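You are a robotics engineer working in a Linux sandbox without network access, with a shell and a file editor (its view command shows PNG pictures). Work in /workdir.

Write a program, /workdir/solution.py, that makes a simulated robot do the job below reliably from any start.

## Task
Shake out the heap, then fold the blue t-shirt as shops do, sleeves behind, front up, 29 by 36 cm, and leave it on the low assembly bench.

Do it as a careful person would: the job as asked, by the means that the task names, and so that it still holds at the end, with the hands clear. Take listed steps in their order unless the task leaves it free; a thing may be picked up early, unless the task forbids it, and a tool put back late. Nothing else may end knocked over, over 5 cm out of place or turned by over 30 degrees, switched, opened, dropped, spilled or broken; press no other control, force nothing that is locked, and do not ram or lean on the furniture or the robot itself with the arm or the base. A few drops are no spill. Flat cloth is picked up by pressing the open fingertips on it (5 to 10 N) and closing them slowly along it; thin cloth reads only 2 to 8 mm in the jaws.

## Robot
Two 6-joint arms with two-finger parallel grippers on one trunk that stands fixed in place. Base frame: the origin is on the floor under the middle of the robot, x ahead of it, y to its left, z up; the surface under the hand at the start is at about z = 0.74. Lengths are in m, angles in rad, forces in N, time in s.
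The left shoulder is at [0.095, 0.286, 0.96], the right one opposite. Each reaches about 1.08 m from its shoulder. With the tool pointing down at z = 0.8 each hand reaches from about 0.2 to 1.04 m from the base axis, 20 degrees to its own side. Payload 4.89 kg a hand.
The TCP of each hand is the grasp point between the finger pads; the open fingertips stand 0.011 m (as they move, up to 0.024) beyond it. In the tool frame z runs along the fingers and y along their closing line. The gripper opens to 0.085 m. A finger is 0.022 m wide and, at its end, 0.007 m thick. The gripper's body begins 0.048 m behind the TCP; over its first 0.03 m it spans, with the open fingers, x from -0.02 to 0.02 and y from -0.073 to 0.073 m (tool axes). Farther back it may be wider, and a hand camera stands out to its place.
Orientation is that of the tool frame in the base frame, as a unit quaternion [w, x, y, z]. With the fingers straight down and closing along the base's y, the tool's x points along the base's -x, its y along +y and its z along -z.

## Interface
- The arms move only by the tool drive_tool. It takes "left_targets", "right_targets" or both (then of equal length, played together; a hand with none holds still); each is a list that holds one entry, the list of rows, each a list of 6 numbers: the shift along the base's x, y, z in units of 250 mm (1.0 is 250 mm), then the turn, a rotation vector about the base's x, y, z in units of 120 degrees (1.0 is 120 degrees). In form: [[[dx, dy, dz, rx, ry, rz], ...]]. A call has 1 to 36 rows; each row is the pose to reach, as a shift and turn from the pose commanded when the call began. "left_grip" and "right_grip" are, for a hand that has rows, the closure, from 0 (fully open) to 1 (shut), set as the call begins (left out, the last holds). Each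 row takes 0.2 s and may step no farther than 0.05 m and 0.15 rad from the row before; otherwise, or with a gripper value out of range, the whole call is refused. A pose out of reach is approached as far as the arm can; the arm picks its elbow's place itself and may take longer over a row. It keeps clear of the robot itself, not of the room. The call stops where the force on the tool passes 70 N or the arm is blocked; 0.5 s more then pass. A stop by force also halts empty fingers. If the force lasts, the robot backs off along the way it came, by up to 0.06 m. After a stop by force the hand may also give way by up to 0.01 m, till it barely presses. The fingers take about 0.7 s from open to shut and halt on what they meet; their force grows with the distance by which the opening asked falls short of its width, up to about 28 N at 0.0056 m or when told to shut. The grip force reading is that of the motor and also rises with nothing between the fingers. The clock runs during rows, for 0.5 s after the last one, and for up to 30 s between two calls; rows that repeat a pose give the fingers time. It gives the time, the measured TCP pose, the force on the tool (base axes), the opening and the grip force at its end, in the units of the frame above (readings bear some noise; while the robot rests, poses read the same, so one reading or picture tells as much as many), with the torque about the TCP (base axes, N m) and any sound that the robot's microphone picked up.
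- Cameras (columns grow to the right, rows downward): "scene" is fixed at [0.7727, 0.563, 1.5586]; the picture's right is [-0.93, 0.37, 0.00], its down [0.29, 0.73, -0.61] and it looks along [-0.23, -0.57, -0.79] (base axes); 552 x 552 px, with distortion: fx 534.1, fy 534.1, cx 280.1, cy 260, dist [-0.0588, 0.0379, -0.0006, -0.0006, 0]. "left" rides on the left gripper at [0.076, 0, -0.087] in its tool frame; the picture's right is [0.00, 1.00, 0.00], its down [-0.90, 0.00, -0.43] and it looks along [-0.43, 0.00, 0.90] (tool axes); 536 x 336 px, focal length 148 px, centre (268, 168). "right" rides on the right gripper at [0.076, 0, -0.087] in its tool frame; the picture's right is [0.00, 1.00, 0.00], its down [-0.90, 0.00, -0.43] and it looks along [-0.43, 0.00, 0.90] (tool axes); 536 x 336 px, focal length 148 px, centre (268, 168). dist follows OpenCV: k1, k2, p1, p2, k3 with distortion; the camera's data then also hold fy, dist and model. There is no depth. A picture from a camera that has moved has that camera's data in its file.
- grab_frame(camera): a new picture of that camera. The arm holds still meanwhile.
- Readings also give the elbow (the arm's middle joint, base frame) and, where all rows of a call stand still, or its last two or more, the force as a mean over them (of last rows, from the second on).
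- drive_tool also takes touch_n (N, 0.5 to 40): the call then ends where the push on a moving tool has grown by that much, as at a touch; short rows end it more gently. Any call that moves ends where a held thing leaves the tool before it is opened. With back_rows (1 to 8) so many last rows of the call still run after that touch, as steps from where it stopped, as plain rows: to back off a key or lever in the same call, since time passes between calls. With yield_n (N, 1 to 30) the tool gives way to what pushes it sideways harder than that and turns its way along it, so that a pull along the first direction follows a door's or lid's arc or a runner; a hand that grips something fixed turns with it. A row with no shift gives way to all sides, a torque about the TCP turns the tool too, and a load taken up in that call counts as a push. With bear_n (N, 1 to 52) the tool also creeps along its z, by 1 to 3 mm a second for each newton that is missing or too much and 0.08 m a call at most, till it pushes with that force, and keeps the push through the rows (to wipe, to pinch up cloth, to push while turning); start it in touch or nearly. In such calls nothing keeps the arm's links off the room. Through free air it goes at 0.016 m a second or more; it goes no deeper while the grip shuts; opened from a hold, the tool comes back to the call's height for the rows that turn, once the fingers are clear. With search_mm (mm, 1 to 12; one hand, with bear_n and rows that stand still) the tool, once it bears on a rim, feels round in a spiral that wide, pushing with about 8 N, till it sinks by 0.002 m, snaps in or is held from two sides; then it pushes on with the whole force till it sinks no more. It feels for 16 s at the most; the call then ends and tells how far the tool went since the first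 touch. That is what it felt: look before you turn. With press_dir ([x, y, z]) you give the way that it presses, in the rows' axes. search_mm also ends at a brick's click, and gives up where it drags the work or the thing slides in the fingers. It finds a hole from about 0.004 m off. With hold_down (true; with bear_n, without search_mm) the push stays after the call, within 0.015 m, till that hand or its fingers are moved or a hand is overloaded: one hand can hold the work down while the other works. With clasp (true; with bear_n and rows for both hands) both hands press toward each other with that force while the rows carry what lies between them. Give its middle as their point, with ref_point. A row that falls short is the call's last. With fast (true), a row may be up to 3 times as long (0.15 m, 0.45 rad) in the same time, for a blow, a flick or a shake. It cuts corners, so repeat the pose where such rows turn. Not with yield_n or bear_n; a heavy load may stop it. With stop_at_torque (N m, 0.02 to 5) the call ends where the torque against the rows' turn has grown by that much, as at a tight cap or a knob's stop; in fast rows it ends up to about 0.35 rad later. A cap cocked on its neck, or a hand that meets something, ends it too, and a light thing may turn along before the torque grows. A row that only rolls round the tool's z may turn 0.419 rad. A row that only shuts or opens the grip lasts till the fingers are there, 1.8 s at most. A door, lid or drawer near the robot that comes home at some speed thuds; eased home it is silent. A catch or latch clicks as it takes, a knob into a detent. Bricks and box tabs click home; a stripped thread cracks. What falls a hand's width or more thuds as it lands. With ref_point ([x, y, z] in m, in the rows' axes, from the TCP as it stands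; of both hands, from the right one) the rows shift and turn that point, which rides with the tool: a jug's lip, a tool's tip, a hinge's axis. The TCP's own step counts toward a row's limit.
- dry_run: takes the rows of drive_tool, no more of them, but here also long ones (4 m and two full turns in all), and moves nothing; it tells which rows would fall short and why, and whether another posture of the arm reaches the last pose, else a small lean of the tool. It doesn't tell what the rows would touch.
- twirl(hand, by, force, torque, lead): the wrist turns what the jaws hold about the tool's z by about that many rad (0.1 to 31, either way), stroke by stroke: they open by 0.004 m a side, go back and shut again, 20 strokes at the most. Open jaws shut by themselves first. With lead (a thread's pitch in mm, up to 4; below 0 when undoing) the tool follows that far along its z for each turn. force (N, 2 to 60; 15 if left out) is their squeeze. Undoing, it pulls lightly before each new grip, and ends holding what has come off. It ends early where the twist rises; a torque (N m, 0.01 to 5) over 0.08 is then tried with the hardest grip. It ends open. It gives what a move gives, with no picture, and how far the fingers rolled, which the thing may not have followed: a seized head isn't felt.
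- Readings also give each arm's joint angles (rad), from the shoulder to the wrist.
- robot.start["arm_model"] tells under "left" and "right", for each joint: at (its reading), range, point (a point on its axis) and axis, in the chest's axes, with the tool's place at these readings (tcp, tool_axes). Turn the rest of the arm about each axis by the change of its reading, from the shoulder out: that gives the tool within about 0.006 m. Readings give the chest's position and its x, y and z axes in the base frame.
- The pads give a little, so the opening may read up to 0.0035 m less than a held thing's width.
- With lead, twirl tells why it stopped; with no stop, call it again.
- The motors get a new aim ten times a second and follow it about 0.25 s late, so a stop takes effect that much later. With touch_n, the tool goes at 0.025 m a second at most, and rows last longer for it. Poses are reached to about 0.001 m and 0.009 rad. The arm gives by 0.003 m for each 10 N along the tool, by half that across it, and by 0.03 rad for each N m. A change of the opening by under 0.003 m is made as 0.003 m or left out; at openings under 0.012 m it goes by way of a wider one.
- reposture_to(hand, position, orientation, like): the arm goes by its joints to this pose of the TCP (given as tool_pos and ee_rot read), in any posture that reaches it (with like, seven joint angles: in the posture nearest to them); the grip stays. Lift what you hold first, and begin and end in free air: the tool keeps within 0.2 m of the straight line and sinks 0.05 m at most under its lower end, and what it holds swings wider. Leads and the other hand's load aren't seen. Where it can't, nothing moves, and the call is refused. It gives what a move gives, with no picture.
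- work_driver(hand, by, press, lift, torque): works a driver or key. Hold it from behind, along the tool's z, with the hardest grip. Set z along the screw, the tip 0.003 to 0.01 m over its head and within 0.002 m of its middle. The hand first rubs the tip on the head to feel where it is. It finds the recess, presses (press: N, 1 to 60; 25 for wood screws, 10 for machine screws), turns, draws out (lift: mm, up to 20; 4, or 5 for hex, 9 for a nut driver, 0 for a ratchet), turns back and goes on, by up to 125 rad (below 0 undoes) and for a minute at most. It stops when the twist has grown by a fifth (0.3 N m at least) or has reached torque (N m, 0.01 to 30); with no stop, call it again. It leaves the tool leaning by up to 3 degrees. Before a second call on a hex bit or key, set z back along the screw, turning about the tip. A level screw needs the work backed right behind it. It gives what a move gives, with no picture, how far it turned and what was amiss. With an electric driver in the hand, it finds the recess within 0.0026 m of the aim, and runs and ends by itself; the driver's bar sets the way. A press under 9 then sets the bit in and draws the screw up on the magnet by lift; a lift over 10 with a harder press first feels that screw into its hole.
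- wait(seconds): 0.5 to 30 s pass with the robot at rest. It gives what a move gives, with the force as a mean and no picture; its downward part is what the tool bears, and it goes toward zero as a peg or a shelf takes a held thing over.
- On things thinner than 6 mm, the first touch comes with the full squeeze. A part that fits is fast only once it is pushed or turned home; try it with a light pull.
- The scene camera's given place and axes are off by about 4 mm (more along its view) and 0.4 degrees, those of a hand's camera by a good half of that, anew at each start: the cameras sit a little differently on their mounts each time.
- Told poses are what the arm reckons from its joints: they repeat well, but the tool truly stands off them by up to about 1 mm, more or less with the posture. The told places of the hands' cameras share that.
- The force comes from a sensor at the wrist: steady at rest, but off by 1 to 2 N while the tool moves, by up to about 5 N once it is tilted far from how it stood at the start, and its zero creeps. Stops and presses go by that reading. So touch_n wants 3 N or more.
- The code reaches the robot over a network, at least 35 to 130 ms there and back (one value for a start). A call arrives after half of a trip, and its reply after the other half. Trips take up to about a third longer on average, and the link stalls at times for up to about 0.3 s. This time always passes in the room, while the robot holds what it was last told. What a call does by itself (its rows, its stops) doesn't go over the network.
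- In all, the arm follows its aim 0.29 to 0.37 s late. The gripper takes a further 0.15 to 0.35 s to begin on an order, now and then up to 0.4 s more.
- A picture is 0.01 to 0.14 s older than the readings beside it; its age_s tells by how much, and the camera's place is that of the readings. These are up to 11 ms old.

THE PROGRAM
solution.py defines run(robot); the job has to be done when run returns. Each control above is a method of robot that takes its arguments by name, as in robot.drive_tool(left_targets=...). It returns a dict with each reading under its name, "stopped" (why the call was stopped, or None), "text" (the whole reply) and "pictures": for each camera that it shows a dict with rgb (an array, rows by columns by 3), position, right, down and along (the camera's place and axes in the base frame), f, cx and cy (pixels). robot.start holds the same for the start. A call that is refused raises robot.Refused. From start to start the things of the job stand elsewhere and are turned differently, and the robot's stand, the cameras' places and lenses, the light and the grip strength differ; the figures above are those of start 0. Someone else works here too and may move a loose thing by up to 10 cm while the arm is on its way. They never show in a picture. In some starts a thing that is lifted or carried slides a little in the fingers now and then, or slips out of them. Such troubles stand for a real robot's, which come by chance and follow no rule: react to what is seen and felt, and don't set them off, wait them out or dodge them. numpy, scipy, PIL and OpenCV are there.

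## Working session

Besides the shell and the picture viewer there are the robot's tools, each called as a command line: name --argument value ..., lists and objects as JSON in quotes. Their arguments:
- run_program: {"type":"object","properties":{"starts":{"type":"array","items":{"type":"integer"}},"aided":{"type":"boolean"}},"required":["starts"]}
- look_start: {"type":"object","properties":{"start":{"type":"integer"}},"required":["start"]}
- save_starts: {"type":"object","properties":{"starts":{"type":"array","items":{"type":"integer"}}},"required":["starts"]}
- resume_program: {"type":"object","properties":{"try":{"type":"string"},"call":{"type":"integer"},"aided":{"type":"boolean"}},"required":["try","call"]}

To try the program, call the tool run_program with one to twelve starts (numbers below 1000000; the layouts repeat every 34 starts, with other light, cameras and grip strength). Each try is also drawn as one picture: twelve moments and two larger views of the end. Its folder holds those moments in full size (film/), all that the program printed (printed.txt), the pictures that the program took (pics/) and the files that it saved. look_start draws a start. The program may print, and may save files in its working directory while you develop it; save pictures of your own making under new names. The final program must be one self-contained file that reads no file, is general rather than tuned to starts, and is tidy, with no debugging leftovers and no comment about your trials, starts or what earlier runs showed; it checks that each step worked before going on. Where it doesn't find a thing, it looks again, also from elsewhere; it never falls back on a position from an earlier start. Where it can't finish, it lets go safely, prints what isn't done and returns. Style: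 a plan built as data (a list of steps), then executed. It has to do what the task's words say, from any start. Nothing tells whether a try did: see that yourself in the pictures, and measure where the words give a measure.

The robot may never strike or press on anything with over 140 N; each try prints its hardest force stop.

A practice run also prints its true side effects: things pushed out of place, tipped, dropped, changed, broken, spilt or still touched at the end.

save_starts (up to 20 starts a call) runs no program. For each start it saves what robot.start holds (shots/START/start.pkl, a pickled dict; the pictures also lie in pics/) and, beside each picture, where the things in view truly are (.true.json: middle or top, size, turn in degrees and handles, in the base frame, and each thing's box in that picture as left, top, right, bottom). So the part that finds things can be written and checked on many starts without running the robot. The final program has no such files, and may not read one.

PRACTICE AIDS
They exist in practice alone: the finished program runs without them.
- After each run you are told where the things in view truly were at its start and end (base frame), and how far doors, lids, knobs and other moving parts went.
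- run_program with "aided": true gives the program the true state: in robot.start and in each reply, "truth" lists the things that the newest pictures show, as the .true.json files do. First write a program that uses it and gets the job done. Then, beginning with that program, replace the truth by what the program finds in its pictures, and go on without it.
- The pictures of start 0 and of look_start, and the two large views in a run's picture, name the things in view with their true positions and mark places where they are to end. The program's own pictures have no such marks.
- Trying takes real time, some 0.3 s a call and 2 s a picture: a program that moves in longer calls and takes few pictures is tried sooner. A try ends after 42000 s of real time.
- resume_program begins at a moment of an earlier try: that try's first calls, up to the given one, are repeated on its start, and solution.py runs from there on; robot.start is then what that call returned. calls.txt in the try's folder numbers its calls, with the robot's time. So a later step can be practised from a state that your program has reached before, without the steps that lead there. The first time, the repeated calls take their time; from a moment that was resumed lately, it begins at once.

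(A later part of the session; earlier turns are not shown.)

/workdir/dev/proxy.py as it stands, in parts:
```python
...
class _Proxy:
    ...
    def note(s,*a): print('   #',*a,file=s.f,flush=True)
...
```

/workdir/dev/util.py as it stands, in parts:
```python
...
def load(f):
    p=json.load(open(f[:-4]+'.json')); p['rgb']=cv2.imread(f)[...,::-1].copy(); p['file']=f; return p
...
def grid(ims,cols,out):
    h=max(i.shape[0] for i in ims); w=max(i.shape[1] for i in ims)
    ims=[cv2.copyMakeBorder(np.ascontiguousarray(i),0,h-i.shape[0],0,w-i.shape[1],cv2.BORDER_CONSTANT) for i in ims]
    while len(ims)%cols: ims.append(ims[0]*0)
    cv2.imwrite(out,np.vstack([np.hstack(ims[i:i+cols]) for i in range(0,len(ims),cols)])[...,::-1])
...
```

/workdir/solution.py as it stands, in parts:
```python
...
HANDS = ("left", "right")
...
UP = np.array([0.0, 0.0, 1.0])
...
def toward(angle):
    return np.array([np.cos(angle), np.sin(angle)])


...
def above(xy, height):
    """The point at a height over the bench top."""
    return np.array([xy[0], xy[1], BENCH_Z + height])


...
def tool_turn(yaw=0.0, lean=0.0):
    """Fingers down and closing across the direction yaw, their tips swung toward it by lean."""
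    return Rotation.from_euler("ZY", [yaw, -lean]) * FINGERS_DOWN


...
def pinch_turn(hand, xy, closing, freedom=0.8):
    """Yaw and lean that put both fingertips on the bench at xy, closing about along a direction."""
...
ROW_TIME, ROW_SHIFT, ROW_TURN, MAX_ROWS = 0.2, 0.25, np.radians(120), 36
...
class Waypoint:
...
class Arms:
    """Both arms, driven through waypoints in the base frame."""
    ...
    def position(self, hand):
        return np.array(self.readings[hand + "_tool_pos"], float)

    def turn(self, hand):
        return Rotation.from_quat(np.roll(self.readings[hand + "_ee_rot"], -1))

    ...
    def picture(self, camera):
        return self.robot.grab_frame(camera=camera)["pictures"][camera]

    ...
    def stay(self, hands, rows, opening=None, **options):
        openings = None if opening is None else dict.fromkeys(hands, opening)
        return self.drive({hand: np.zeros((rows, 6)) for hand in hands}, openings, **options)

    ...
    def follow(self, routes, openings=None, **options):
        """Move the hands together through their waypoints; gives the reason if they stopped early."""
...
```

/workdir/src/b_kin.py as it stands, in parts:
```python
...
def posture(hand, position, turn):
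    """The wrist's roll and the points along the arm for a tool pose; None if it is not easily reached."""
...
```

```bash
cd /workdir; cat > dev/e4.py <<'E'
W=Waypoint
def run(robot):
    A=Arms(robot)
    R={}
    def look(x=0.6,y=0.36,z=0.5):
        A.follow({'left':[W(above((x,y),z),tool_turn(0,-0.1),0.7)],'right':[W(above((0.4,-0.15),0.4),tool_turn(0.9,0.5),0.7)]},dict.fromkeys(HANDS,0.085))
        A.picture('left'); A.picture('scene')
    def pinch(spots):
        for h,(xy,cl) in spots.items():
            r=pinch_turn(h,np.array(xy),cl); note('pinch',h,xy,cl,r); R[h]=tool_turn(*r)
        A.follow({h:[W(above(spots[h][0],0.15),R[h],0.6),W(above(spots[h][0],0.04),R[h],0.3),W(above(spots[h][0],0.028),R[h],0.1)] for h in spots},dict.fromkeys(spots,0.05))
        A.stay(spots,2,bear_n=7); A.stay(spots,3,0.0,bear_n=7)
    def carry(spots,path):
        A.follow({h:[W(above(np.array(spots[h][0])+d,z),R[h],sp) for d,z,sp in path] for h in spots})
    def pics():
        for c in ('left','right','scene'): A.picture(c)
    def release():
        A.stay(HANDS,3,0.04)
        A.follow({h:[W(A.position(h)+0.12*UP,A.turn(h),0.3)] for h in HANDS})
    yc=0.362
    for s in (-1,1):
        y=yc+s*0.145; o=np.array([0,s])
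        spots={'left':((0.895,y),np.pi/2),'right':((0.315,y),np.pi/2)}
        pinch(spots)
        carry(spots,[(-0.02*o,0.10,0.25),(-0.17*o,0.22,0.3)]); pics()
        carry(spots,[(-0.08*o,0.12,0.25),(0.0*o,0.05,0.2),(0.01*o,0.035,0.1)])
        release(); look()
    o=np.array([-1.,0])
    spots={'left':((0.597,yc+0.12),0.0),'right':((0.597,yc-0.12),0.0)}
    pinch(spots)
    carry(spots,[(-0.02*o,0.12,0.25),(-0.18*o,0.33,0.3)]); pics()
    carry(spots,[(0.1*o,0.10,0.25),(0.17*o,0.05,0.2),(0.18*o,0.04,0.1)])
    release(); look(0.6,0.36,0.35)
E
cat src/*.py dev/e4.py dev/proxy.py > solution.py; python3 dev/mock0.py 13; cat /tmp/log.txt | cut -c1-200 | head -50
```

```text
13 40.0 0.07116317749023438
   # pinch left (0.895, 0.217) 1.5707963267948966 (np.float64(1.1102230246251565e-16), np.float64(0.0))
   # pinch right (0.315, 0.217) 1.5707963267948966 (np.float64(0.0), np.float64(0.0))
1 [0] t=2.1 pinch n=7 L(0.895 0.217 0.768) w50.0 F(0.0 0.0 0.0) R(0.315 0.217 0.768) w50.0 F(0.0 0.0 0.0) 
2 [0] t=3.2 pinch/stay n=2 L(0.895 0.217 0.768) w50.0 F(0.0 0.0 0.0) R(0.315 0.217 0.768) w50.0 F(0.0 0.0 0.0) 
3 [0] t=4.5 pinch/stay n=3 L(0.895 0.217 0.768) w4.0 F(0.0 0.0 0.0) R(0.315 0.217 0.768) w4.0 F(0.0 0.0 0.0) 
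4 [0] t=6.4 carry n=6 L(0.895 0.387 0.960) w4.0 F(0.0 0.0 0.0) R(0.315 0.387 0.960) w4.0 F(0.0 0.0 0.0) 
5 pic left pics (0.13, [[0.363, 0.247, 0.746], [0.501, 0.271, 0.742], [0.39, 0.125, 0.741], [0.414, 0.311, 0.741]], [0.622, 0.219, 0.745])
6 pic right pics (0.13, [[0.363, 0.247, 0.746], [0.501, 0.271, 0.742], [0.39, 0.125, 0.741], [0.414, 0.311, 0.741]], [0.622, 0.219, 0.745])
7 pic scene pics (0.13, [[0.363, 0.247, 0.746], [0.501, 0.271, 0.742], [0.39, 0.125, 0.741], [0.414, 0.311, 0.741]], [0.622, 0.219, 0.745])
8 [0] t=8.5 carry n=7 L(0.895 0.207 0.775) w4.0 F(0.0 0.0 0.0) R(0.315 0.207 0.775) w4.0 F(0.0 0.0 0.0) 
9 [0] t=9.8 release/stay n=3 L(0.895 0.207 0.775) w40.0 F(0.0 0.0 0.0) R(0.315 0.207 0.775) w40.0 F(0.0 0.0 0.0) 
10 [0] t=10.9 release n=2 L(0.895 0.207 0.895) w40.0 F(0.0 0.0 0.0) R(0.315 0.207 0.895) w40.0 F(0.0 0.0 0.0) 
11 [0] t=12.4 look n=4 L(0.600 0.360 1.240) w85.0 F(0.0 0.0 0.0) R(0.400 -0.150 1.140) w85.0 F(0.0 0.0 0.0) 
12 pic left look (0.13, [[0.4, 0.15, 0.74], [0.4, 0.55, 0.74], [0.8, 0.05, 0.74], [0.8, 0.65, 0.74]], [0.622, 0.219, 0.745])
13 pic scene look (0.13, [[0.4, 0.15, 0.74], [0.4, 0.55, 0.74], [0.8, 0.05, 0.74], [0.8, 0.65, 0.74]], [0.622, 0.219, 0.745])
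   # pinch left (0.895, 0.507) 1.5707963267948966 (np.float64(2.0816681711721685e-16), np.float64(0.0))
   # pinch right (0.315, 0.507) 1.5707963267948966 (np.float64(0.40000000000000013), np.float64(0.45000000000000007))
14 [0] t=14.9 pinch n=9 L(0.895 0.507 0.768) w50.0 F(0.0 0.0 0.0) R(0.315 0.507 0.768) w50.0 F(0.0 0.0 0.0) 
15 [0] t=16.0 pinch/stay n=2 L(0.895 0.507 0.768) w50.0 F(0.0 0.0 0.0) R(0.315 0.507 0.768) w50.0 F(0.0 0.0 0.0) 
16 [0] t=17.3 pinch/stay n=3 L(0.895 0.507 0.768) w4.0 F(0.0 0.0 0.0) R(0.315 0.507 0.768) w4.0 F(0.0 0.0 0.0) 
17 [0] t=19.2 carry n=6 L(0.895 0.337 0.960) w4.0 F(0.0 0.0 0.0) R(0.315 0.337 0.960) w4.0 F(0.0 0.0 0.0) 
18 pic left pics (0.13, [[0.4, 0.15, 0.74], [0.4, 0.55, 0.74], [0.8, 0.05, 0.74], [0.8, 0.65, 0.74]], [0.622, 0.219, 0.745])
19 pic right pics (0.13, [[0.4, 0.15, 0.74], [0.4, 0.55, 0.74], [0.8, 0.05, 0.74], [0.8, 0.65, 0.74]], [0.622, 0.219, 0.745])
20 pic scene pics (0.13, [[0.4, 0.15, 0.74], [0.4, 0.55, 0.74], [0.8, 0.05, 0.74], [0.8, 0.65, 0.74]], [0.622, 0.219, 0.745])
21 [0] t=21.3 carry n=7 L(0.895 0.517 0.775) w4.0 F(0.0 0.0 0.0) R(0.315 0.517 0.775) w4.0 F(0.0 0.0 0.0) 
22 [0] t=22.6 release/stay n=3 L(0.895 0.517 0.775) w40.0 F(0.0 0.0 0.0) R(0.315 0.517 0.775) w40.0 F(0.0 0.0 0.0) 
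23 [0] t=23.7 release n=2 L(0.895 0.517 0.895) w40.0 F(0.0 0.0 0.0) R(0.315 0.517 0.895) w40.0 F(0.0 0.0 0.0) 
24 [0] t=25.6 look n=6 L(0.600 0.360 1.240) w85.0 F(0.0 0.0 0.0) R(0.400 -0.150 1.140) w85.0 F(0.0 0.0 0.0) 
25 pic left look (0.13, [[0.4, 0.15, 0.74], [0.4, 0.55, 0.74], [0.8, 0.05, 0.74], [0.8, 0.65, 0.74]], [0.622, 0.219, 0.745])
26 pic scene look (0.13, [[0.4, 0.15, 0.74], [0.4, 0.55, 0.74], [0.8, 0.05, 0.74], [0.8, 0.65, 0.74]], [0.622, 0.219, 0.745])
   # pinch left (0.597, 0.482) 0.0 (np.float64(1.570796326794897), np.float64(0.0))
   # pinch right (0.597, 0.242) 0.0 (np.float64(1.5707963267948966), np.float64(0.0))
27 [0] t=28.1 pinch n=9 L(0.597 0.482 0.768) w50.0 F(0.0 0.0 0.0) R(0.597 0.242 0.768) w50.0 F(0.0 0.0 0.0) 
28 [0] t=29.2 pinch/stay n=2 L(0.597 0.482 0.768) w50.0 F(0.0 0.0 0.0) R(0.597 0.242 0.768) w50.0 F(0.0 0.0 0.0) 
29 [0] t=30.5 pinch/stay n=3 L(0.597 0.482 0.768) w4.0 F(0.0 0.0 0.0) R(0.597 0.242 0.768) w4.0 F(0.0 0.0 0.0) 
30 [0] t=32.6 carry n=7 L(0.777 0.482 1.070) w4.0 F(0.0 0.0 0.0) R(0.777 0.242 1.070) w4.0 F(0.0 0.0 0.0) 
31 pic left pics (0.13, [[0.4, 0.15, 0.74], [0.4, 0.55, 0.74], [0.8, 0.05, 0.74], [0.8, 0.65, 0.74]], [0.622, 0.219, 0.745])
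32 pic right pics (0.13, [[0.4, 0.15, 0.74], [0.4, 0.55, 0.74], [0.8, 0.05, 0.74], [0.8, 0.65, 0.74]], [0.622, 0.219, 0.745])
33 pic scene pics (0.13, [[0.4, 0.15, 0.74], [0.4, 0.55, 0.74], [0.8, 0.05, 0.74], [0.8, 0.65, 0.74]], [0.622, 0.219, 0.745])
34 [0] t=35.7 carry n=12 L(0.417 0.482 0.780) w4.0 F(0.0 0.0 0.0) R(0.417 0.242 0.780) w4.0 F(0.0 0.0 0.0) 
35 [0] t=37.0 release/stay n=3 L(0.417 0.482 0.780) w40.0 F(0.0 0.0 0.0) R(0.417 0.242 0.780) w40.0 F(0.0 0.0 0.0) 
36 [0] t=38.1 release n=2 L(0.417 0.482 0.900) w40.0 F(0.0 0.0 0.0) R(0.417 0.242 0.900) w40.0 F(0.0 0.0 0.0) 
37 [0] t=40.0 look n=6 L(0.600 0.360 1.090) w85.0 F(0.0 0.0 0.0) R(0.400 -0.150 1.140) w85.0 F(0.0 0.0 0.0) 
38 pic left look (0.13, [[0.4, 0.15, 0.74], [0.4, 0.55, 0.74], [0.8, 0.05, 0.74], [0.8, 0.65, 0.74]], [0.622, 0.219, 0.745])
39 pic scene look (0.13, [[0.4, 0.15, 0.74], [0.4, 0.55, 0.74], [0.8, 0.05, 0.74], [0.8, 0.65, 0.74]], [0.622, 0.219, 0.745])
```

resume_program --try "005_start13" --call 65 --aided true

```text
start 13: the program ran to its end; ended at 157 s after 39 calls; force stops 0; side effects: none; picture: runs/006_start13/film.png
truly, at the start (base frame, m): low assembly bench top [0.635, 0.33, 0.74], turned -90.0 degrees; blue work t-shirt middle [0.492, 0.247, 0.785], its own corners (two of the hem, then the upper outer ends) [[0.363, 0.247, 0.746], [0.501, 0.271, 0.742], [0.39, 0.125, 0.741], [0.414, 0.311, 0.741]], the middle of its top edge [0.622, 0.219, 0.745], 13% lying open; white laundry tote middle [0.731, -0.172, 0.777], turned 172.0 degrees; red plug middle [0.524, 0.788, 0.747], turned -90.0 degrees; red plug middle [0.524, 0.812, 0.747], turned -90.0 degrees; red lead middle [0.681, 0.8, 0.743]; yellow plug middle [0.524, 0.835, 0.747],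 turned -90.0 degrees; yellow plug middle [0.524, 0.859, 0.747], turned -90.0 degrees
truly, at the end (base frame, m): low assembly bench top [0.635, 0.33, 0.74], turned -90.0 degrees; blue work t-shirt middle [0.569, 0.365, 0.753], its own corners (two of the hem, then the upper outer ends) [[0.627, 0.591, 0.742], [0.654, 0.227, 0.748], [0.641, 0.166, 0.741], [0.678, 0.607, 0.744]], the middle of its top edge [0.742, 0.342, 0.742], 41% lying open
```

```bash
cd /workdir; cut -c1-230 runs/006_start13/log.txt; ls runs/006_start13/pics | grep png | tr '\n' ' '
```

```text
   # pinch left (0.895, 0.217) 1.5707963267948966 (np.float64(1.1102230246251565e-16), np.float64(0.0))
   # pinch right (0.315, 0.217) 1.5707963267948966 (np.float64(0.0), np.float64(0.0))
1 [4] t=112.3 pinch n=8 L(0.881 0.235 0.916) w50.2 F(0.0 0.6 -0.4) R(0.330 0.140 0.955) w50.5 F(-0.8 -0.6 -0.2) 
2 [7] t=113.5 pinch/stay n=2 L(0.881 0.235 0.910) w50.2 F(-0.2 -0.3 0.3) R(0.331 0.140 0.950) w50.5 F(-0.9 -0.3 0.4) 
3 [13] t=115.4 pinch/stay n=3 L(0.881 0.235 0.904) w0.0 F(0.2 1.0 0.8) R(0.331 0.140 0.944) w0.0 F(-1.0 -0.4 0.5) 
4 [15] t=116.4 carry n=7 L(0.885 0.236 0.883) w0.0 F(0.1 0.0 0.2) R(0.331 0.140 0.944) w0.0 F(-1.1 -0.1 0.7) 
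5 pic left pics (0.93, [[0.285, 0.599, 0.742], [0.286, 0.129, 0.742], [0.808, 0.124, 0.743], [0.808, 0.592, 0.743]], [0.945, 0.357, 0.742])
6 pic right pics (0.93, [[0.285, 0.599, 0.742], [0.286, 0.129, 0.742], [0.808, 0.124, 0.743], [0.808, 0.592, 0.743]], [0.945, 0.357, 0.742])
7 pic scene pics (0.93, [[0.285, 0.599, 0.742], [0.286, 0.129, 0.742], [0.808, 0.124, 0.743], [0.808, 0.592, 0.743]], [0.945, 0.357, 0.742])
8 [21] t=117.7 carry n=8 L(0.888 0.251 0.876) w0.0 F(0.3 -0.3 0.3) R(0.331 0.143 0.942) w0.0 F(-0.7 -0.5 0.7) 
9 [26] t=119.7 release/stay n=3 L(0.888 0.251 0.876) w39.9 F(0.4 -0.4 0.2) R(0.331 0.143 0.942) w39.9 F(-1.0 -0.5 0.7) 
10 [28] t=120.8 release n=2 L(0.888 0.251 0.958) w39.9 F(0.2 -0.1 -0.8) R(0.331 0.143 1.007) w39.9 F(-0.7 -0.2 -0.2) 
11 [33] t=122.9 look n=3 L(0.600 0.361 1.239) w85.1 F(-0.1 -0.1 0.0) R(0.400 -0.150 1.140) w85.1 F(-2.3 -0.6 -0.9) 
12 pic left look (0.93, [[0.285, 0.599, 0.742], [0.286, 0.129, 0.742], [0.808, 0.124, 0.743], [0.808, 0.592, 0.743]], [0.945, 0.357, 0.742])
13 pic scene look (0.93, [[0.285, 0.599, 0.742], [0.286, 0.129, 0.742], [0.808, 0.124, 0.743], [0.808, 0.592, 0.743]], [0.945, 0.357, 0.742])
   # pinch left (0.895, 0.507) 1.5707963267948966 (np.float64(2.0816681711721685e-16), np.float64(0.0))
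   # pinch right (0.315, 0.507) 1.5707963267948966 (np.float64(0.40000000000000013), np.float64(0.45000000000000007))
14 [40] t=125.1 pinch n=9 L(0.816 0.467 0.984) w50.5 F(-0.3 0.1 0.7) R(0.343 0.292 0.971) w50.2 F(-1.6 -0.8 0.5) 
15 [43] t=126.2 pinch/stay n=2 L(0.816 0.467 0.979) w50.5 F(-0.3 0.2 0.4) R(0.345 0.294 0.967) w50.2 F(-1.2 -1.2 -0.2) 
16 [48] t=128.4 pinch/stay n=3 L(0.816 0.467 0.971) w0.0 F(0.4 0.3 0.8) R(0.347 0.295 0.961) w0.0 F(-1.9 -1.3 -0.3) 
17 [51] t=129.4 carry n=9 L(0.817 0.467 0.968) w0.0 F(0.1 0.3 0.2) R(0.347 0.295 0.961) w0.0 F(-1.7 -0.8 0.0) 
18 pic left pics (0.93, [[0.285, 0.599, 0.742], [0.286, 0.129, 0.742], [0.808, 0.124, 0.743], [0.808, 0.592, 0.743]], [0.945, 0.357, 0.742])
19 pic right pics (0.93, [[0.285, 0.599, 0.742], [0.286, 0.129, 0.742], [0.808, 0.124, 0.743], [0.808, 0.592, 0.743]], [0.945, 0.357, 0.742])
20 pic scene pics (0.93, [[0.285, 0.599, 0.742], [0.286, 0.129, 0.742], [0.808, 0.124, 0.743], [0.808, 0.592, 0.743]], [0.945, 0.357, 0.742])
21 [56] t=130.4 carry n=8 L(0.817 0.467 0.968) w0.0 F(-0.1 0.3 0.1) R(0.347 0.295 0.961) w0.0 F(-1.7 -1.2 -0.2) STOP stopped in row 1 (left hand): the arm was blocked (arm near the other arm); the commanded pose is now the measure
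22 [60] t=132.6 release/stay n=3 L(0.817 0.467 0.968) w39.9 F(0.0 0.1 -0.2) R(0.347 0.295 0.961) w39.9 F(-1.7 -1.2 -0.4) 
23 [63] t=133.5 release n=3 L(0.817 0.467 0.977) w39.9 F(-0.2 0.4 -0.1) R(0.347 0.295 0.965) w39.9 F(-2.0 -0.9 -0.7) 
24 [66] t=135.1 look n=4 L(0.600 0.360 1.239) w85.1 F(0.6 0.9 -0.6) R(0.400 -0.150 1.139) w85.1 F(-2.1 -0.5 -0.6) 
25 pic left look (0.93, [[0.285, 0.599, 0.742], [0.286, 0.129, 0.742], [0.808, 0.124, 0.743], [0.808, 0.592, 0.743]], [0.945, 0.357, 0.742])
26 pic scene look (0.93, [[0.285, 0.599, 0.742], [0.286, 0.129, 0.742], [0.808, 0.124, 0.743], [0.808, 0.592, 0.743]], [0.945, 0.357, 0.742])
   # pinch left (0.597, 0.482) 0.0 (np.float64(1.570796326794897), np.float64(0.0))
   # pinch right (0.597, 0.242) 0.0 (np.float64(1.5707963267948966), np.float64(0.0))
27 [81] t=137.9 pinch n=9 L(0.597 0.482 0.770) w50.5 F(-0.3 -0.4 0.8) R(0.596 0.242 0.769) w50.5 F(-0.1 0.0 0.6) 
28 [106] t=139.1 pinch/stay n=2 L(0.597 0.482 0.765) w50.5 F(-0.7 -0.3 0.7) R(0.597 0.242 0.763) w50.5 F(-0.3 -0.8 3.2) 
29 [312] t=145.2 pinch/stay n=3 L(0.597 0.482 0.766) w4.3 F(1.5 0.0 6.6) R(0.597 0.242 0.767) w5.0 F(-0.5 1.1 7.7) 
30 [357] t=147.4 carry n=7 L(0.777 0.481 1.067) w4.0 F(0.1 -0.1 -0.3) R(0.776 0.241 1.066) w4.3 F(-2.3 -0.5 -1.5) 
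31 pic left pics (0.15, [[0.726, 0.581, 0.742], [0.768, 0.229, 0.757], [0.782, 0.181, 0.76], [0.818, 0.57, 0.771]], [0.859, 0.351, 0.742])
32 pic right pics (0.15, [[0.726, 0.581, 0.742], [0.767, 0.23, 0.757], [0.771, 0.177, 0.762], [0.821, 0.566, 0.769]], [0.859, 0.351, 0.742])
33 pic scene pics (0.15, [[0.726, 0.581, 0.742], [0.766, 0.23, 0.757], [0.764, 0.188, 0.76], [0.814, 0.567, 0.768]], [0.858, 0.352, 0.742])
34 [457] t=150.9 carry n=12 L(0.417 0.482 0.780) w4.0 F(0.3 0.2 1.0) R(0.417 0.242 0.781) w4.3 F(0.1 0.3 0.7) 
35 [603] t=152.9 release/stay n=3 L(0.417 0.482 0.780) w39.9 F(0.0 0.2 1.0) R(0.417 0.242 0.781) w40.3 F(-0.4 0.2 0.6) 
36 [652] t=154.0 release n=2 L(0.417 0.483 0.900) w39.9 F(-0.4 0.0 -0.5) R(0.417 0.242 0.900) w40.3 F(0.3 0.4 -0.2) 
37 [658] t=156.9 look n=6 L(0.600 0.361 1.090) w85.1 F(-0.9 0.4 -0.5) R(0.400 -0.149 1.140) w85.1 F(-2.9 -0.5 -0.5) 
38 pic left look (0.41, [[0.627, 0.591, 0.742], [0.654, 0.227, 0.748], [0.641, 0.166, 0.741], [0.678, 0.607, 0.744]], [0.742, 0.342, 0.742])
39 pic scene look (0.41, [[0.627, 0.591, 0.742], [0.654, 0.227, 0.748], [0.641, 0.166, 0.741], [0.678, 0.607, 0.744]], [0.742, 0.342, 0.742])
083_left.png 089_left.png 090_right.png 091_scene.png 097_left.png 098_scene.png 103_left.png 104_right.png 105_scene.png 110_left.png 111_scene.png 117_left.png 118_right.png 119_scene.png 125_left.png 126_scene.png 
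```

View /workdir/runs/006_start13/film.png

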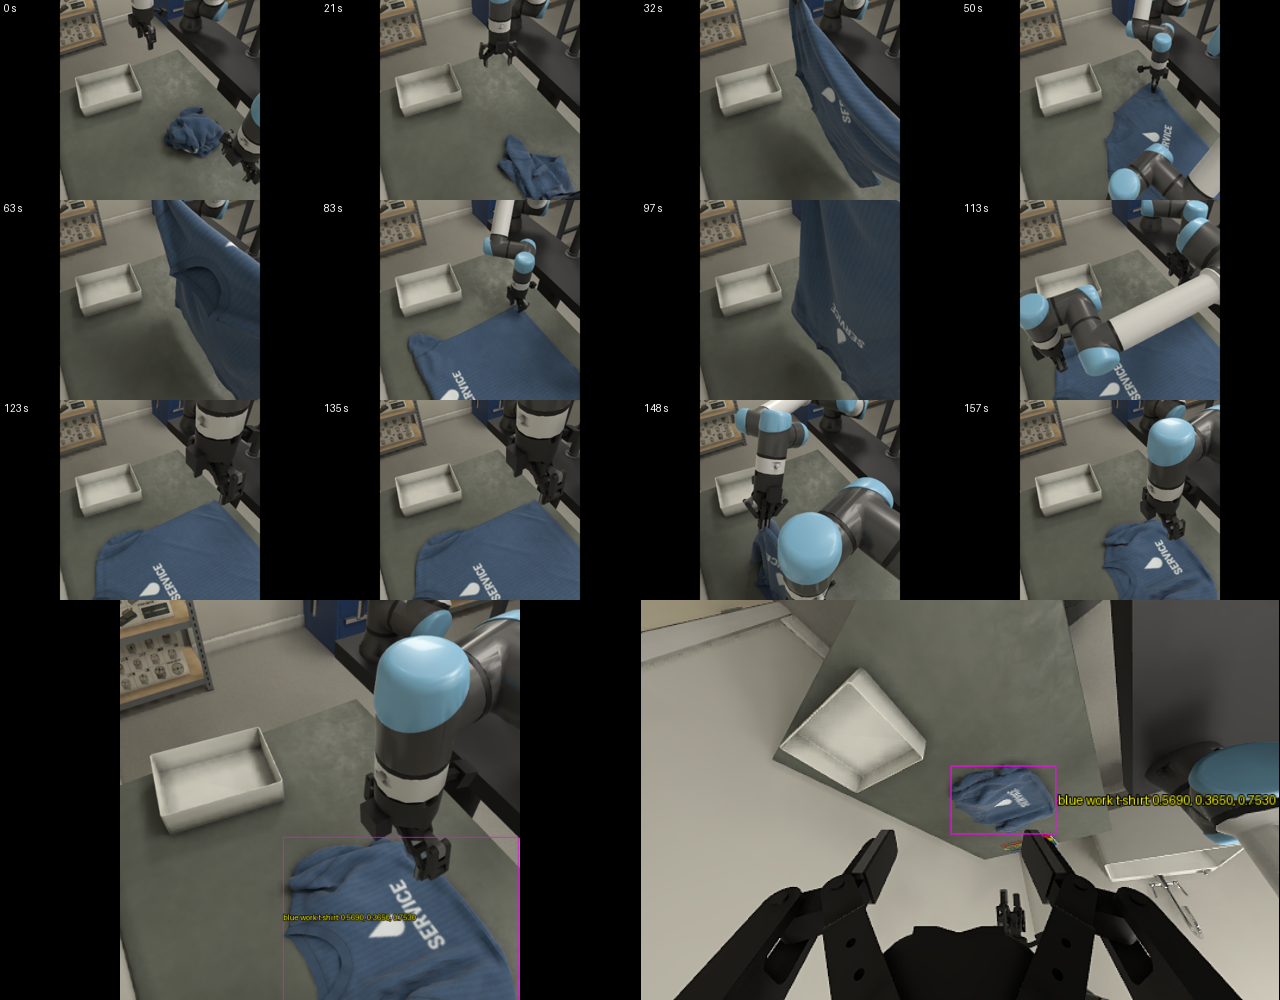

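```bash
cd /workdir; cat > /tmp/t.py <<'E'
import sys; sys.path.insert(0,'dev'); sys.path.insert(0,'.'); from util import *; import solution as S
from scipy.spatial.transform import Rotation as Ro
rec=pickle.load(open('runs/006_start13/rec.pkl','rb'))
def dense(c): return np.array([c[i]+(c[i+1]-c[i])*t for i in range(len(c)-1) for t in np.linspace(0,1,11)])
for n,name,kw,res in rec:
    if n in (1,3,4,8,10,14,16,17,21,27,30,34):
        ch={}
        for h in S.HANDS:
            r=S.posture(h,np.array(res[h+'_tool_pos']),Ro.from_quat(np.roll(res[h+'_ee_rot'],-1))); ch[h]=dense(r[1]) if r else None
        if any(v is None for v in ch.values()): print(n,'none'); continue
        D=np.linalg.norm(ch['left'][:,None]-ch['right'][None],axis=2); i,j=np.unravel_index(D.argmin(),D.shape)
        print(n,round(D.min(),3),i/11,j/11,ch['left'][i].round(2),ch['right'][j].round(2),res['left_elbow'],res['right_elbow'])
        if n in (1,4): print(res['text'][:900])
P=[load(f'runs/006_start13/pics/{f}.png') for f in ('117_left','118_right','119_scene','125_left')]
ims=[p['rgb'][:336] if 'scene' not in p['file'] else cv2.resize(p['rgb'],(336,336)) for p in P[:3]]
ims.append(top(P[3],(0.6,0.36),half=(0.25,0.33),res=0.0013)[0])
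grid(ims,2,'v/a.png')
E
python3 /tmp/t.py; ls -la --time-style=full-iso runs/006_start13 | head
```

```text
1 0.14 1.7272727272727273 6.2727272727272725 [0.33 0.27 1.16] [0.31 0.13 1.14] [0.404, 0.391, 1.2081] [0.138, -0.3069, 1.3622]
time_s: 112.3
left_tool_pos: [0.8811, 0.2349, 0.916]
left_ee_rot: [-0.006, 0.001, 1.0, 0.002]
left_force: [0.0, 0.6, -0.4]
left_torque: [-0.08, 0.01, -0.01]
left_gripper_width: 0.0502
left_gripper_force: 0.2
left_joint angles: [0.063, 0.948, 0.0, 0.747, 1.684, 1.574, 0.061]
left_elbow: [0.404, 0.391, 1.2081]
left hand out of reach, approached as far as the arm can: row 5 (row 5: the arm would meet the other arm; short by 0.034 m and 0.017 rad)
right_tool_pos: [0.3304, 0.1401, 0.9554]
right_ee_rot: [0.044, -0.083, 0.995, 0.02]
right_force: [-0.8, -0.6, -0.2]
right_torque: [0.08, -0.13, -0.01]
right_gripper_width: 0.0505
right_gripper_force: 0.1
right_joint angles: [0.918, 0.328, 0.0, 1.705, 2.121, 1.609, 0.75]
right_elbow: [0.138, -0.3069, 1.3622]
right hand out of reach, approached as far as the arm can: row 5 (row 5: the arm would meet the other arm; short by 0.103 m and 0.192 rad)
left
3 0.141 1.7272727272727273 6.181818181818182 [0.33 0.27 1.16] [0.31 0.13 1.15] [0.405, 0.3908, 1.2059] [0.141, -0.3029, 1.3611]
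4 0.142 1.7272727272727273 6.181818181818182 [0.33 0.27 1.15] [0.31 0.13 1.15] [0.4099, 0.3922, 1.2002] [0.141, -0.3029, 1.3611]
time_s: 116.4
left_tool_pos: [0.8852, 0.2358, 0.8826]
left_ee_rot: [-0.002, 0.001, 1.0, -0.001]
left_force: [0.1, 0.0, 0.2]
left_torque: [0.01, 0.02, 0.0]
left_gripper_width: 0.0
left_gripper_force: 23.0
left_joint angles: [0.059, 0.97, 0.0, 0.794, 1.761, 1.569, 0.058]
left_elbow: [0.4099, 0.3922, 1.2002]
right_tool_pos: [0.3314, 0.1395, 0.9436]
right_ee_rot: [0.044, -0.083, 0.995, 0.021]
right_force: [-1.1, -0.1, 0.7]
right_torque: [0.01, -0.14, 0.0]
right_gripper_width: 0.0
right_gripper_force: 23.0
right_joint angles: [0.916, 0.34, 0.0, 1.721, 2.152, 1.606, 0.749]
right_elbow: [0.141, -0.3029, 1.3611]
right hand out of reach, approached as far as the arm can: row 1 (row 1: the arm would meet the other arm; short by 0.048 m and 0.07 rad)
left joints allow a turn about the tool's z of: [2.967, -2.967]
right joints allow a turn about the tool's z of: [2.269, -3.665]
chest position: [0.00
8 0.143 1.6363636363636365 6.2727272727272725 [0.3  0.28 1.13] [0.32 0.13 1.13] [0.411, 0.3981, 1.199] [0.143, -0.3, 1.3591]
10 0.14 1.7272727272727273 6.454545454545454 [0.33 0.28 1.16] [0.32 0.14 1.16] [0.4019, 0.399, 1.2112] [0.1268, -0.3201, 1.368]
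14 0.092 1.5454545454545454 6.2727272727272725 [0.25 0.33 1.16] [0.27 0.24 1.14] [0.3199, 0.4756, 1.2919] [0.158, -0.2199, 1.3221]
16 0.092 1.5454545454545454 6.181818181818182 [0.25 0.33 1.16] [0.27 0.24 1.14] [0.3219, 0.4759, 1.2898] [0.1619, -0.214, 1.318]
17 0.092 1.5454545454545454 6.181818181818182 [0.25 0.33 1.16] [0.27 0.24 1.14] [0.3231, 0.476, 1.289] [0.1619, -0.214, 1.318]
21 0.092 1.5454545454545454 6.181818181818182 [0.25 0.33 1.16] [0.27 0.24 1.14] [0.3231, 0.476, 1.289] [0.1619, -0.214, 1.318]
27 0.223 5.090909090909091 5.909090909090909 [0.51 0.45 1.01] [0.6  0.24 1.01] [0.2502, 0.4861, 1.3341] [0.336, -0.1618, 1.1549]
30 0.263 6.909090909090909 6.909090909090909 [0.78 0.48 1.13] [0.75 0.22 1.12] [0.2711, 0.4721, 1.325] [0.3589, -0.2129, 1.179]
34 0.207 4.909090909090909 5.909090909090909 [0.33 0.43 1.02] [0.42 0.24 1.02] [0.127, 0.4529, 1.379] [0.251, -0.1688, 1.244]
total 1180
drwxr-xr-x  4 agent agent    4096 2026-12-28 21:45:56.856981870 +0000 .
drwxr-xr-x 20 agent agent    4096 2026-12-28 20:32:07.756819990 +0000 ..
-rw-r--r--  1 agent agent    2223 1970-01-01 00:00:00.000000000 +0000 calls.txt
drwxr-xr-x  2 agent agent    4096 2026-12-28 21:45:56.852981870 +0000 film
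-rw-r--r--  1 agent agent 1058815 1970-01-01 00:00:00.000000000 +0000 film.png
-rw-r--r--  1 agent agent    5604 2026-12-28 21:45:23.012980633 +0000 log.txt
drwxr-xr-x  2 agent agent    4096 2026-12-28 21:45:23.006525153 +0000 pics
-rw-r--r--  1 agent agent       0 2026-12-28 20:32:08.245934091 +0000 printed.txt
-rw-r--r--  1 agent agent  103501 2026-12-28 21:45:23.018176752 +0000 rec.pkl
```

View /workdir/v/a.png

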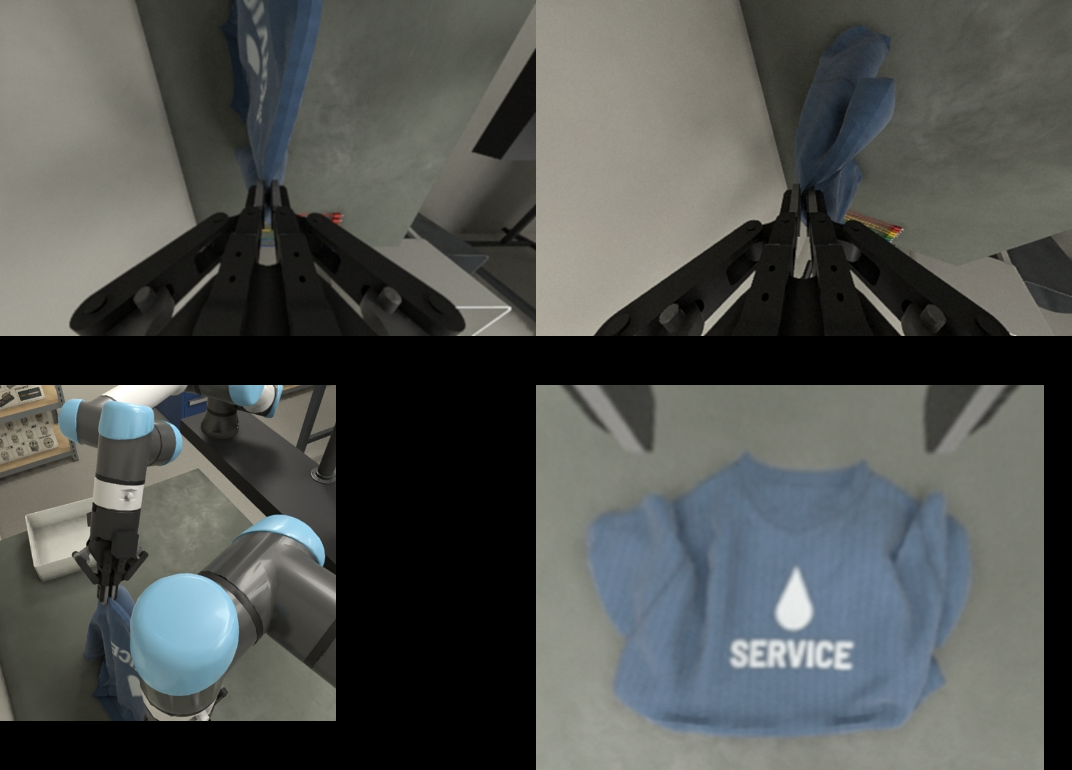

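```bash
cd /workdir; python3 - <<'E'
import pickle
s=pickle.load(open('shots/0/start.pkl','rb'))
import pprint; pprint.pprint(s['arm_model'],width=200)
print([k for k in s])
E
cat > /tmp/t.py <<'E'
import sys; sys.path.insert(0,'dev'); sys.path.insert(0,'.'); from util import *; import solution as S
from scipy.spatial.transform import Rotation as Ro
rec=pickle.load(open('runs/006_start13/rec.pkl','rb'))
def dense(c): return np.array([c[i]+(c[i+1]-c[i])*t for i in range(len(c)-1) for t in np.linspace(0,1,11)])
for n,name,kw,res in rec:
    if n in (1,3,4,8,10,14,16,17,21,27,30,34):
        ch={}
        for h in S.HANDS:
            r=S.posture(h,np.array(res[h+'_tool_pos']),Ro.from_quat(np.roll(res[h+'_ee_rot'],-1)))[1]; ch[h]=dense(r[[1,3,5,6,7]])
        D=np.linalg.norm(ch['left'][:,None]-ch['right'][None],axis=2); i,j=np.unravel_index(D.argmin(),D.shape)
        print(n,round(D.min(),3),i/11,j/11,ch['left'][i].round(2),ch['right'][j].round(2),res['left_elbow'],ch['left'][11].round(3))
E
python3 /tmp/t.py
```

```text
{'left': {'at': [-0.25342, 0.04765, 0.0, 1.92719, 1.97397, 1.57132, -0.25377],
          'axis': [[0.0, 0.0, -1.0], [-0.2508, 0.968, 0.0], [0.0, 0.0, 0.0], [-0.2508, 0.968, 0.0], [0.2508, -0.968, 0.0], [0.968, 0.2508, -0.0009], [0.0011, -0.0003, 1.0]],
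          'point': [[0.06, 0.42, 0.0], [0.0946, 0.2864, 0.0], [0.0946, 0.2864, 0.0], [0.0814, 0.4183, 0.4245], [0.4303, 0.5087, 0.2704], [0.4621, 0.3858, 0.2704], [0.5588, 0.4109, 0.1703]],
          'range': [[-2.96706, 2.96706], [-1.65806, 1.95477], [0.0, 0.0], [0.03491, 2.86234], [-1.15192, 4.76475], [-2.96706, 2.96706], [-3.05433, 3.05433]],
          'slides': [False, False, False, False, False, False, False],
          'tcp': [0.5587, 0.4109, 0.0282],
          'tool_axes': [[-1.0, 0.0003, 0.0011], [0.0003, 1.0, 0.0003], [-0.0011, 0.0003, -1.0]]},
 'right': {'at': [0.28152, 0.1487, 0.0, 1.69297, 1.84202, 1.57045, 0.27978],
           'axis': [[0.0, 0.0, 1.0], [-0.2777, 0.9607, 0.0], [0.0, 0.0, 0.0], [-0.2777, 0.9607, 0.0], [0.2777, -0.9607, 0.0], [-0.9607, -0.2777, -0.0004], [0.0003, 0.0005, -1.0]],
           'point': [[0.06, -0.42, 0.0], [0.0217, -0.2874, 0.0], [0.0217, -0.2874, 0.0], [0.1185, -0.3958, 0.4203], [0.4814, -0.2909, 0.3154], [0.4461, -0.1689, 0.3154], [0.5422, -0.1411, 0.2155]],
           'range': [[-2.96706, 2.96706], [-1.65806, 1.95477], [0.0, 0.0], [0.03491, 2.86234], [-1.15192, 4.76475], [-2.96706, 2.96706], [-3.05433, 3.05433]],
           'slides': [False, False, False, False, False, False, False],
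           'tcp': [0.5422, -0.141, 0.0734],
           'tool_axes': [[-1.0, -0.0017, -0.0003], [-0.0017, 1.0, 0.0005], [0.0003, 0.0005, -1.0]]}}
['stopped', 'text', 'time_s', 'left_tool_pos', 'left_ee_rot', 'left_force', 'left_torque', 'left_gripper_width', 'left_gripper_force', 'left_joint angles', 'left_elbow', 'right_tool_pos', 'right_ee_rot', 'right_force', 'right_torque', 'right_gripper_width', 'right_gripper_force', 'right_joint angles', 'right_elbow', 'chest position', 'chest axes', 'pictures', 'arm_model']
1 0.227 0.5454545454545454 3.4545454545454546 [0.26 0.35 1.11] [0.32 0.13 1.11] [0.404, 0.391, 1.2081] [0.404 0.398 1.208]
3 0.228 0.5454545454545454 3.4545454545454546 [0.26 0.35 1.11] [0.32 0.13 1.09] [0.405, 0.3908, 1.2059] [0.406 0.398 1.206]
4 0.228 0.45454545454545453 3.5454545454545454 [0.23 0.34 1.08] [0.32 0.13 1.08] [0.4099, 0.3922, 1.2002] [0.41  0.399 1.2  ]
8 0.227 0.45454545454545453 3.5454545454545454 [0.23 0.35 1.08] [0.32 0.14 1.07] [0.411, 0.3981, 1.199] [0.411 0.405 1.2  ]
10 0.228 0.5454545454545454 3.727272727272727 [0.26 0.36 1.11] [0.32 0.14 1.1 ] [0.4019, 0.399, 1.2112] [0.403 0.406 1.211]
14 0.156 0.36363636363636365 3.4545454545454546 [0.18 0.37 1.09] [0.29 0.25 1.11] [0.3199, 0.4756, 1.2919] [0.318 0.482 1.292]
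16 0.156 0.36363636363636365 3.4545454545454546 [0.18 0.37 1.09] [0.29 0.25 1.09] [0.3219, 0.4759, 1.2898] [0.32  0.483 1.29 ]
17 0.155 0.36363636363636365 3.4545454545454546 [0.18 0.37 1.09] [0.29 0.25 1.09] [0.3231, 0.476, 1.289] [0.322 0.483 1.289]
21 0.155 0.36363636363636365 3.4545454545454546 [0.18 0.37 1.09] [0.29 0.25 1.09] [0.3231, 0.476, 1.289] [0.322 0.483 1.289]
27 0.223 2.090909090909091 2.909090909090909 [0.51 0.45 1.01] [0.6  0.24 1.01] [0.2502, 0.4861, 1.3341] [0.247 0.492 1.335]
30 0.263 3.909090909090909 3.909090909090909 [0.78 0.48 1.13] [0.75 0.22 1.12] [0.2711, 0.4721, 1.325] [0.269 0.478 1.325]
34 0.207 1.9090909090909092 2.909090909090909 [0.33 0.43 1.02] [0.42 0.24 1.02] [0.127, 0.4529, 1.379] [0.123 0.459 1.379]
```

```bash
cd /workdir; cat > dev/e5.py <<'E'
import pickle,time
def dense(c): return np.array([c[i]+(c[i+1]-c[i])*t for i in range(len(c)-1) for t in np.linspace(0,1,7)])
def run(robot):
    A=Arms(robot); g=np.random.default_rng(int(robot.start['left_tool_pos'][2]*1e4)); U=g.uniform
    A.follow({'left':[Waypoint(above((0.65,0.45),0.35),tool_turn(0))],'right':[Waypoint(above((0.45,-0.25),0.35),tool_turn(0.8,0.2))]})
    out=[]; t0=time.time()
    def rt(yaw,lean,roll): return tool_turn(yaw,lean)*Rotation.from_rotvec([0,0,roll])
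    def row(h,p): return list(np.r_[(p[0]-A.position(h))/ROW_SHIFT,(p[1]*A.turn(h).inv()).as_rotvec()/ROW_TURN])
    park=(A.position('right'),A.turn('right'))
    while time.time()-t0<420 and len(out)<900:
        kind=g.choice(3,p=[0.6,0.2,0.2]); z=U(0.025,0.28)
        if kind==0:
            y=U(0,0.5); L=(above((U(0.8,1.0),y+U(0,0.25)),z),rt(U(-.5,.5),U(0,.6),U(-1,1))); R=(above((U(0.27,0.45),y),z),rt(U(0,2.4),U(0,1.3),U(-1.5,1.5)))
        elif kind==1:
            c=np.array([U(0.35,0.75),U(0.1,0.45)]); d=toward(U(-0.3,3.4))*U(0.06,0.22)
            L=(above(c+d,z),rt(U(-1,1),U(-.2,.5),U(-1.5,1.5))); R=(above(c-d,z),rt(U(0,1.8),U(0,.8),U(-1.5,1.5)))
        else:
            L=(above((U(0.24,0.4),U(0.1,0.75)),U(0.025,0.15)),rt(U(-1.5,1.5),U(-.6,.2),U(-1,1))); R=park
        pl,pr=posture('left',*L),posture('right',*R)
        if kind<2:
            if not(pl and pr): continue
            if not 0.07<np.linalg.norm(dense(pl[1])[:,None]-dense(pr[1])[None],axis=2).min()<0.2: continue
        R1=(R[0]+[0,-0.3,0],R[1]) if kind<2 else R
        try: r=robot.dry_run(left_targets=[[row('left',L)]*3],right_targets=[[row('right',park),row('right',R1),row('right',R)]])
        except robot.Refused as e: r={'text':'REFUSED '+str(e)}
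        out.append((int(kind),L[0],L[1].as_quat(),R[0],R[1].as_quat(),r['text']))
    pickle.dump(out,open('dry.pkl','wb')); print(len(out))
E
cat src/*.py dev/e5.py > solution.py
```

```text
(no output)
```

run_program --starts '[0,1,3,4]' --aided true

```text
start 0: the program ran to its end; ended at 104 s after 774 calls; force stops 0; side effects: none; picture: runs/007_start0/film.png
truly, at the start (base frame, m): low assembly bench top [0.635, 0.28, 0.74], turned -90.0 degrees; blue work t-shirt middle [0.496, 0.188, 0.785], its own corners (two of the hem, then the upper outer ends) [[0.396, 0.233, 0.742], [0.431, 0.213, 0.742], [0.399, 0.085, 0.755], [0.41, 0.143, 0.742]], the middle of its top edge [0.563, 0.169, 0.807], 13% lying open; white laundry tote middle [0.613, -0.222, 0.777], turned 177.0 degrees; red plug middle [0.524, 0.738, 0.747], turned -90.0 degrees; red plug middle [0.524, 0.762, 0.747], turned -90.0 degrees; red lead middle [0.681, 0.75, 0.743]; yellow plug middle [0.524, 0.785, 0.747], turned -90.0 degrees
truly, at the end (base frame, m): low assembly bench top [0.635, 0.28, 0.74], turned -90.0 degrees; blue work t-shirt middle [0.496, 0.188, 0.785], its own corners (two of the hem, then the upper outer ends) [[0.396, 0.233, 0.742], [0.431, 0.213, 0.742], [0.399, 0.085, 0.755], [0.41, 0.143, 0.742]], the middle of its top edge [0.563, 0.169, 0.807], 13% lying open; white laundry tote middle [0.613, -0.222, 0.777], turned 177.0 degrees
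773

start 1: the program ran to its end; ended at 75 s after 901 calls; force stops 0; side effects: none; picture: runs/007_start1/film.png
truly, at the start (base frame, m): low assembly bench top [0.685, 0.28, 0.74], turned -90.0 degrees; blue work t-shirt middle [0.542, 0.197, 0.785], its own corners (two of the hem, then the upper outer ends) [[0.413, 0.197, 0.746], [0.551, 0.221, 0.742], [0.44, 0.075, 0.741], [0.464, 0.261, 0.741]], the middle of its top edge [0.672, 0.169, 0.745], 13% lying open; white laundry tote middle [0.633, -0.179, 0.777], turned -158.0 degrees; red plug middle [0.574, 0.738, 0.747], turned -90.0 degrees
truly, at the end (base frame, m): low assembly bench top [0.685, 0.28, 0.74], turned -90.0 degrees; blue work t-shirt middle [0.542, 0.197, 0.785], its own corners (two of the hem, then the upper outer ends) [[0.413, 0.197, 0.746], [0.551, 0.221, 0.742], [0.44, 0.075, 0.741], [0.464, 0.261, 0.741]], the middle of its top edge [0.672, 0.169, 0.745], 13% lying open; white laundry tote middle [0.633, -0.179, 0.777], turned -158.0 degrees
900

start 3: the program ran to its end; ended at 94 s after 901 calls; force stops 0; side effects: none; picture: runs/007_start3/film.png
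truly, at the start (base frame, m): low assembly bench top [0.635, 0.38, 0.74], turned -90.0 degrees; blue work t-shirt middle [0.494, 0.272, 0.785], its own corners (two of the hem, then the upper outer ends) [[0.594, 0.227, 0.742], [0.559, 0.247, 0.742], [0.591, 0.375, 0.755], [0.58, 0.317, 0.742]], the middle of its top edge [0.427, 0.291, 0.807], 12% lying open; white laundry tote middle [0.524, -0.147, 0.777], turned 178.0 degrees
truly, at the end (base frame, m): low assembly bench top [0.635, 0.38, 0.74], turned -90.0 degrees; blue work t-shirt middle [0.494, 0.272, 0.785], its own corners (two of the hem, then the upper outer ends) [[0.594, 0.227, 0.742], [0.559, 0.247, 0.742], [0.591, 0.375, 0.755], [0.58, 0.317, 0.742]], the middle of its top edge [0.427, 0.291, 0.807], 12% lying open; white laundry tote middle [0.524, -0.147, 0.777], turned 178.0 degrees
900

start 4: the program ran to its end; ended at 109 s after 824 calls; force stops 0; side effects: none; picture: runs/007_start4/film.png
truly, at the start (base frame, m): low assembly bench top [0.685, 0.33, 0.74], turned -90.0 degrees; blue work t-shirt middle [0.546, 0.238, 0.785], its own corners (two of the hem, then the upper outer ends) [[0.446, 0.283, 0.742], [0.481, 0.263, 0.742], [0.449, 0.135, 0.755], [0.46, 0.193, 0.742]], the middle of its top edge [0.613, 0.219, 0.807], 13% lying open; white laundry tote middle [0.635, -0.188, 0.777], turned 171.0 degrees
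truly, at the end (base frame, m): low assembly bench top [0.685, 0.33, 0.74], turned -90.0 degrees; blue work t-shirt middle [0.546, 0.238, 0.785], its own corners (two of the hem, then the upper outer ends) [[0.446, 0.283, 0.742], [0.481, 0.263, 0.742], [0.449, 0.135, 0.755], [0.46, 0.193, 0.742]], the middle of its top edge [0.613, 0.219, 0.807], 13% lying open; white laundry tote middle [0.635, -0.188, 0.777], turned 171.0 degrees
823
```

```bash
cd /workdir; python3 - <<'E'
import pickle,re,collections
D=[d for s in (0,1,3,4) for d in pickle.load(open(f'runs/007_start{s}/dry.pkl','rb'))]
print(len(D))
for d in D[:6]: print(d[0],d[5][:600].replace('\n',' | '))
c=collections.Counter((d[0],m) for d in D for m in set(re.findall(r'row \d: ([a-z ,\']+);',d[5])) or ['ok'])
print(c)
E
```

```text
3396
0 right hand would fall short: row 3 (row 3: the arm would meet the other arm; short by 0.067 m and 0.0 rad; another posture of the arm reaches the last pose)
0 every row is in reach
0 every row is in reach
2 every row is in reach
2 every row is in reach
1 every row is in reach
Counter({(2, 'ok'): 1320, (0, 'ok'): 922, (0, 'the arm would meet the other arm'): 463, (1, 'ok'): 380, (0, "the arm would meet the robot's body"): 123, (2, "the arm would meet the robot's body"): 117, (1, 'the arm would meet the other arm'): 59, (1, "the arm would meet the robot's body"): 12})
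```

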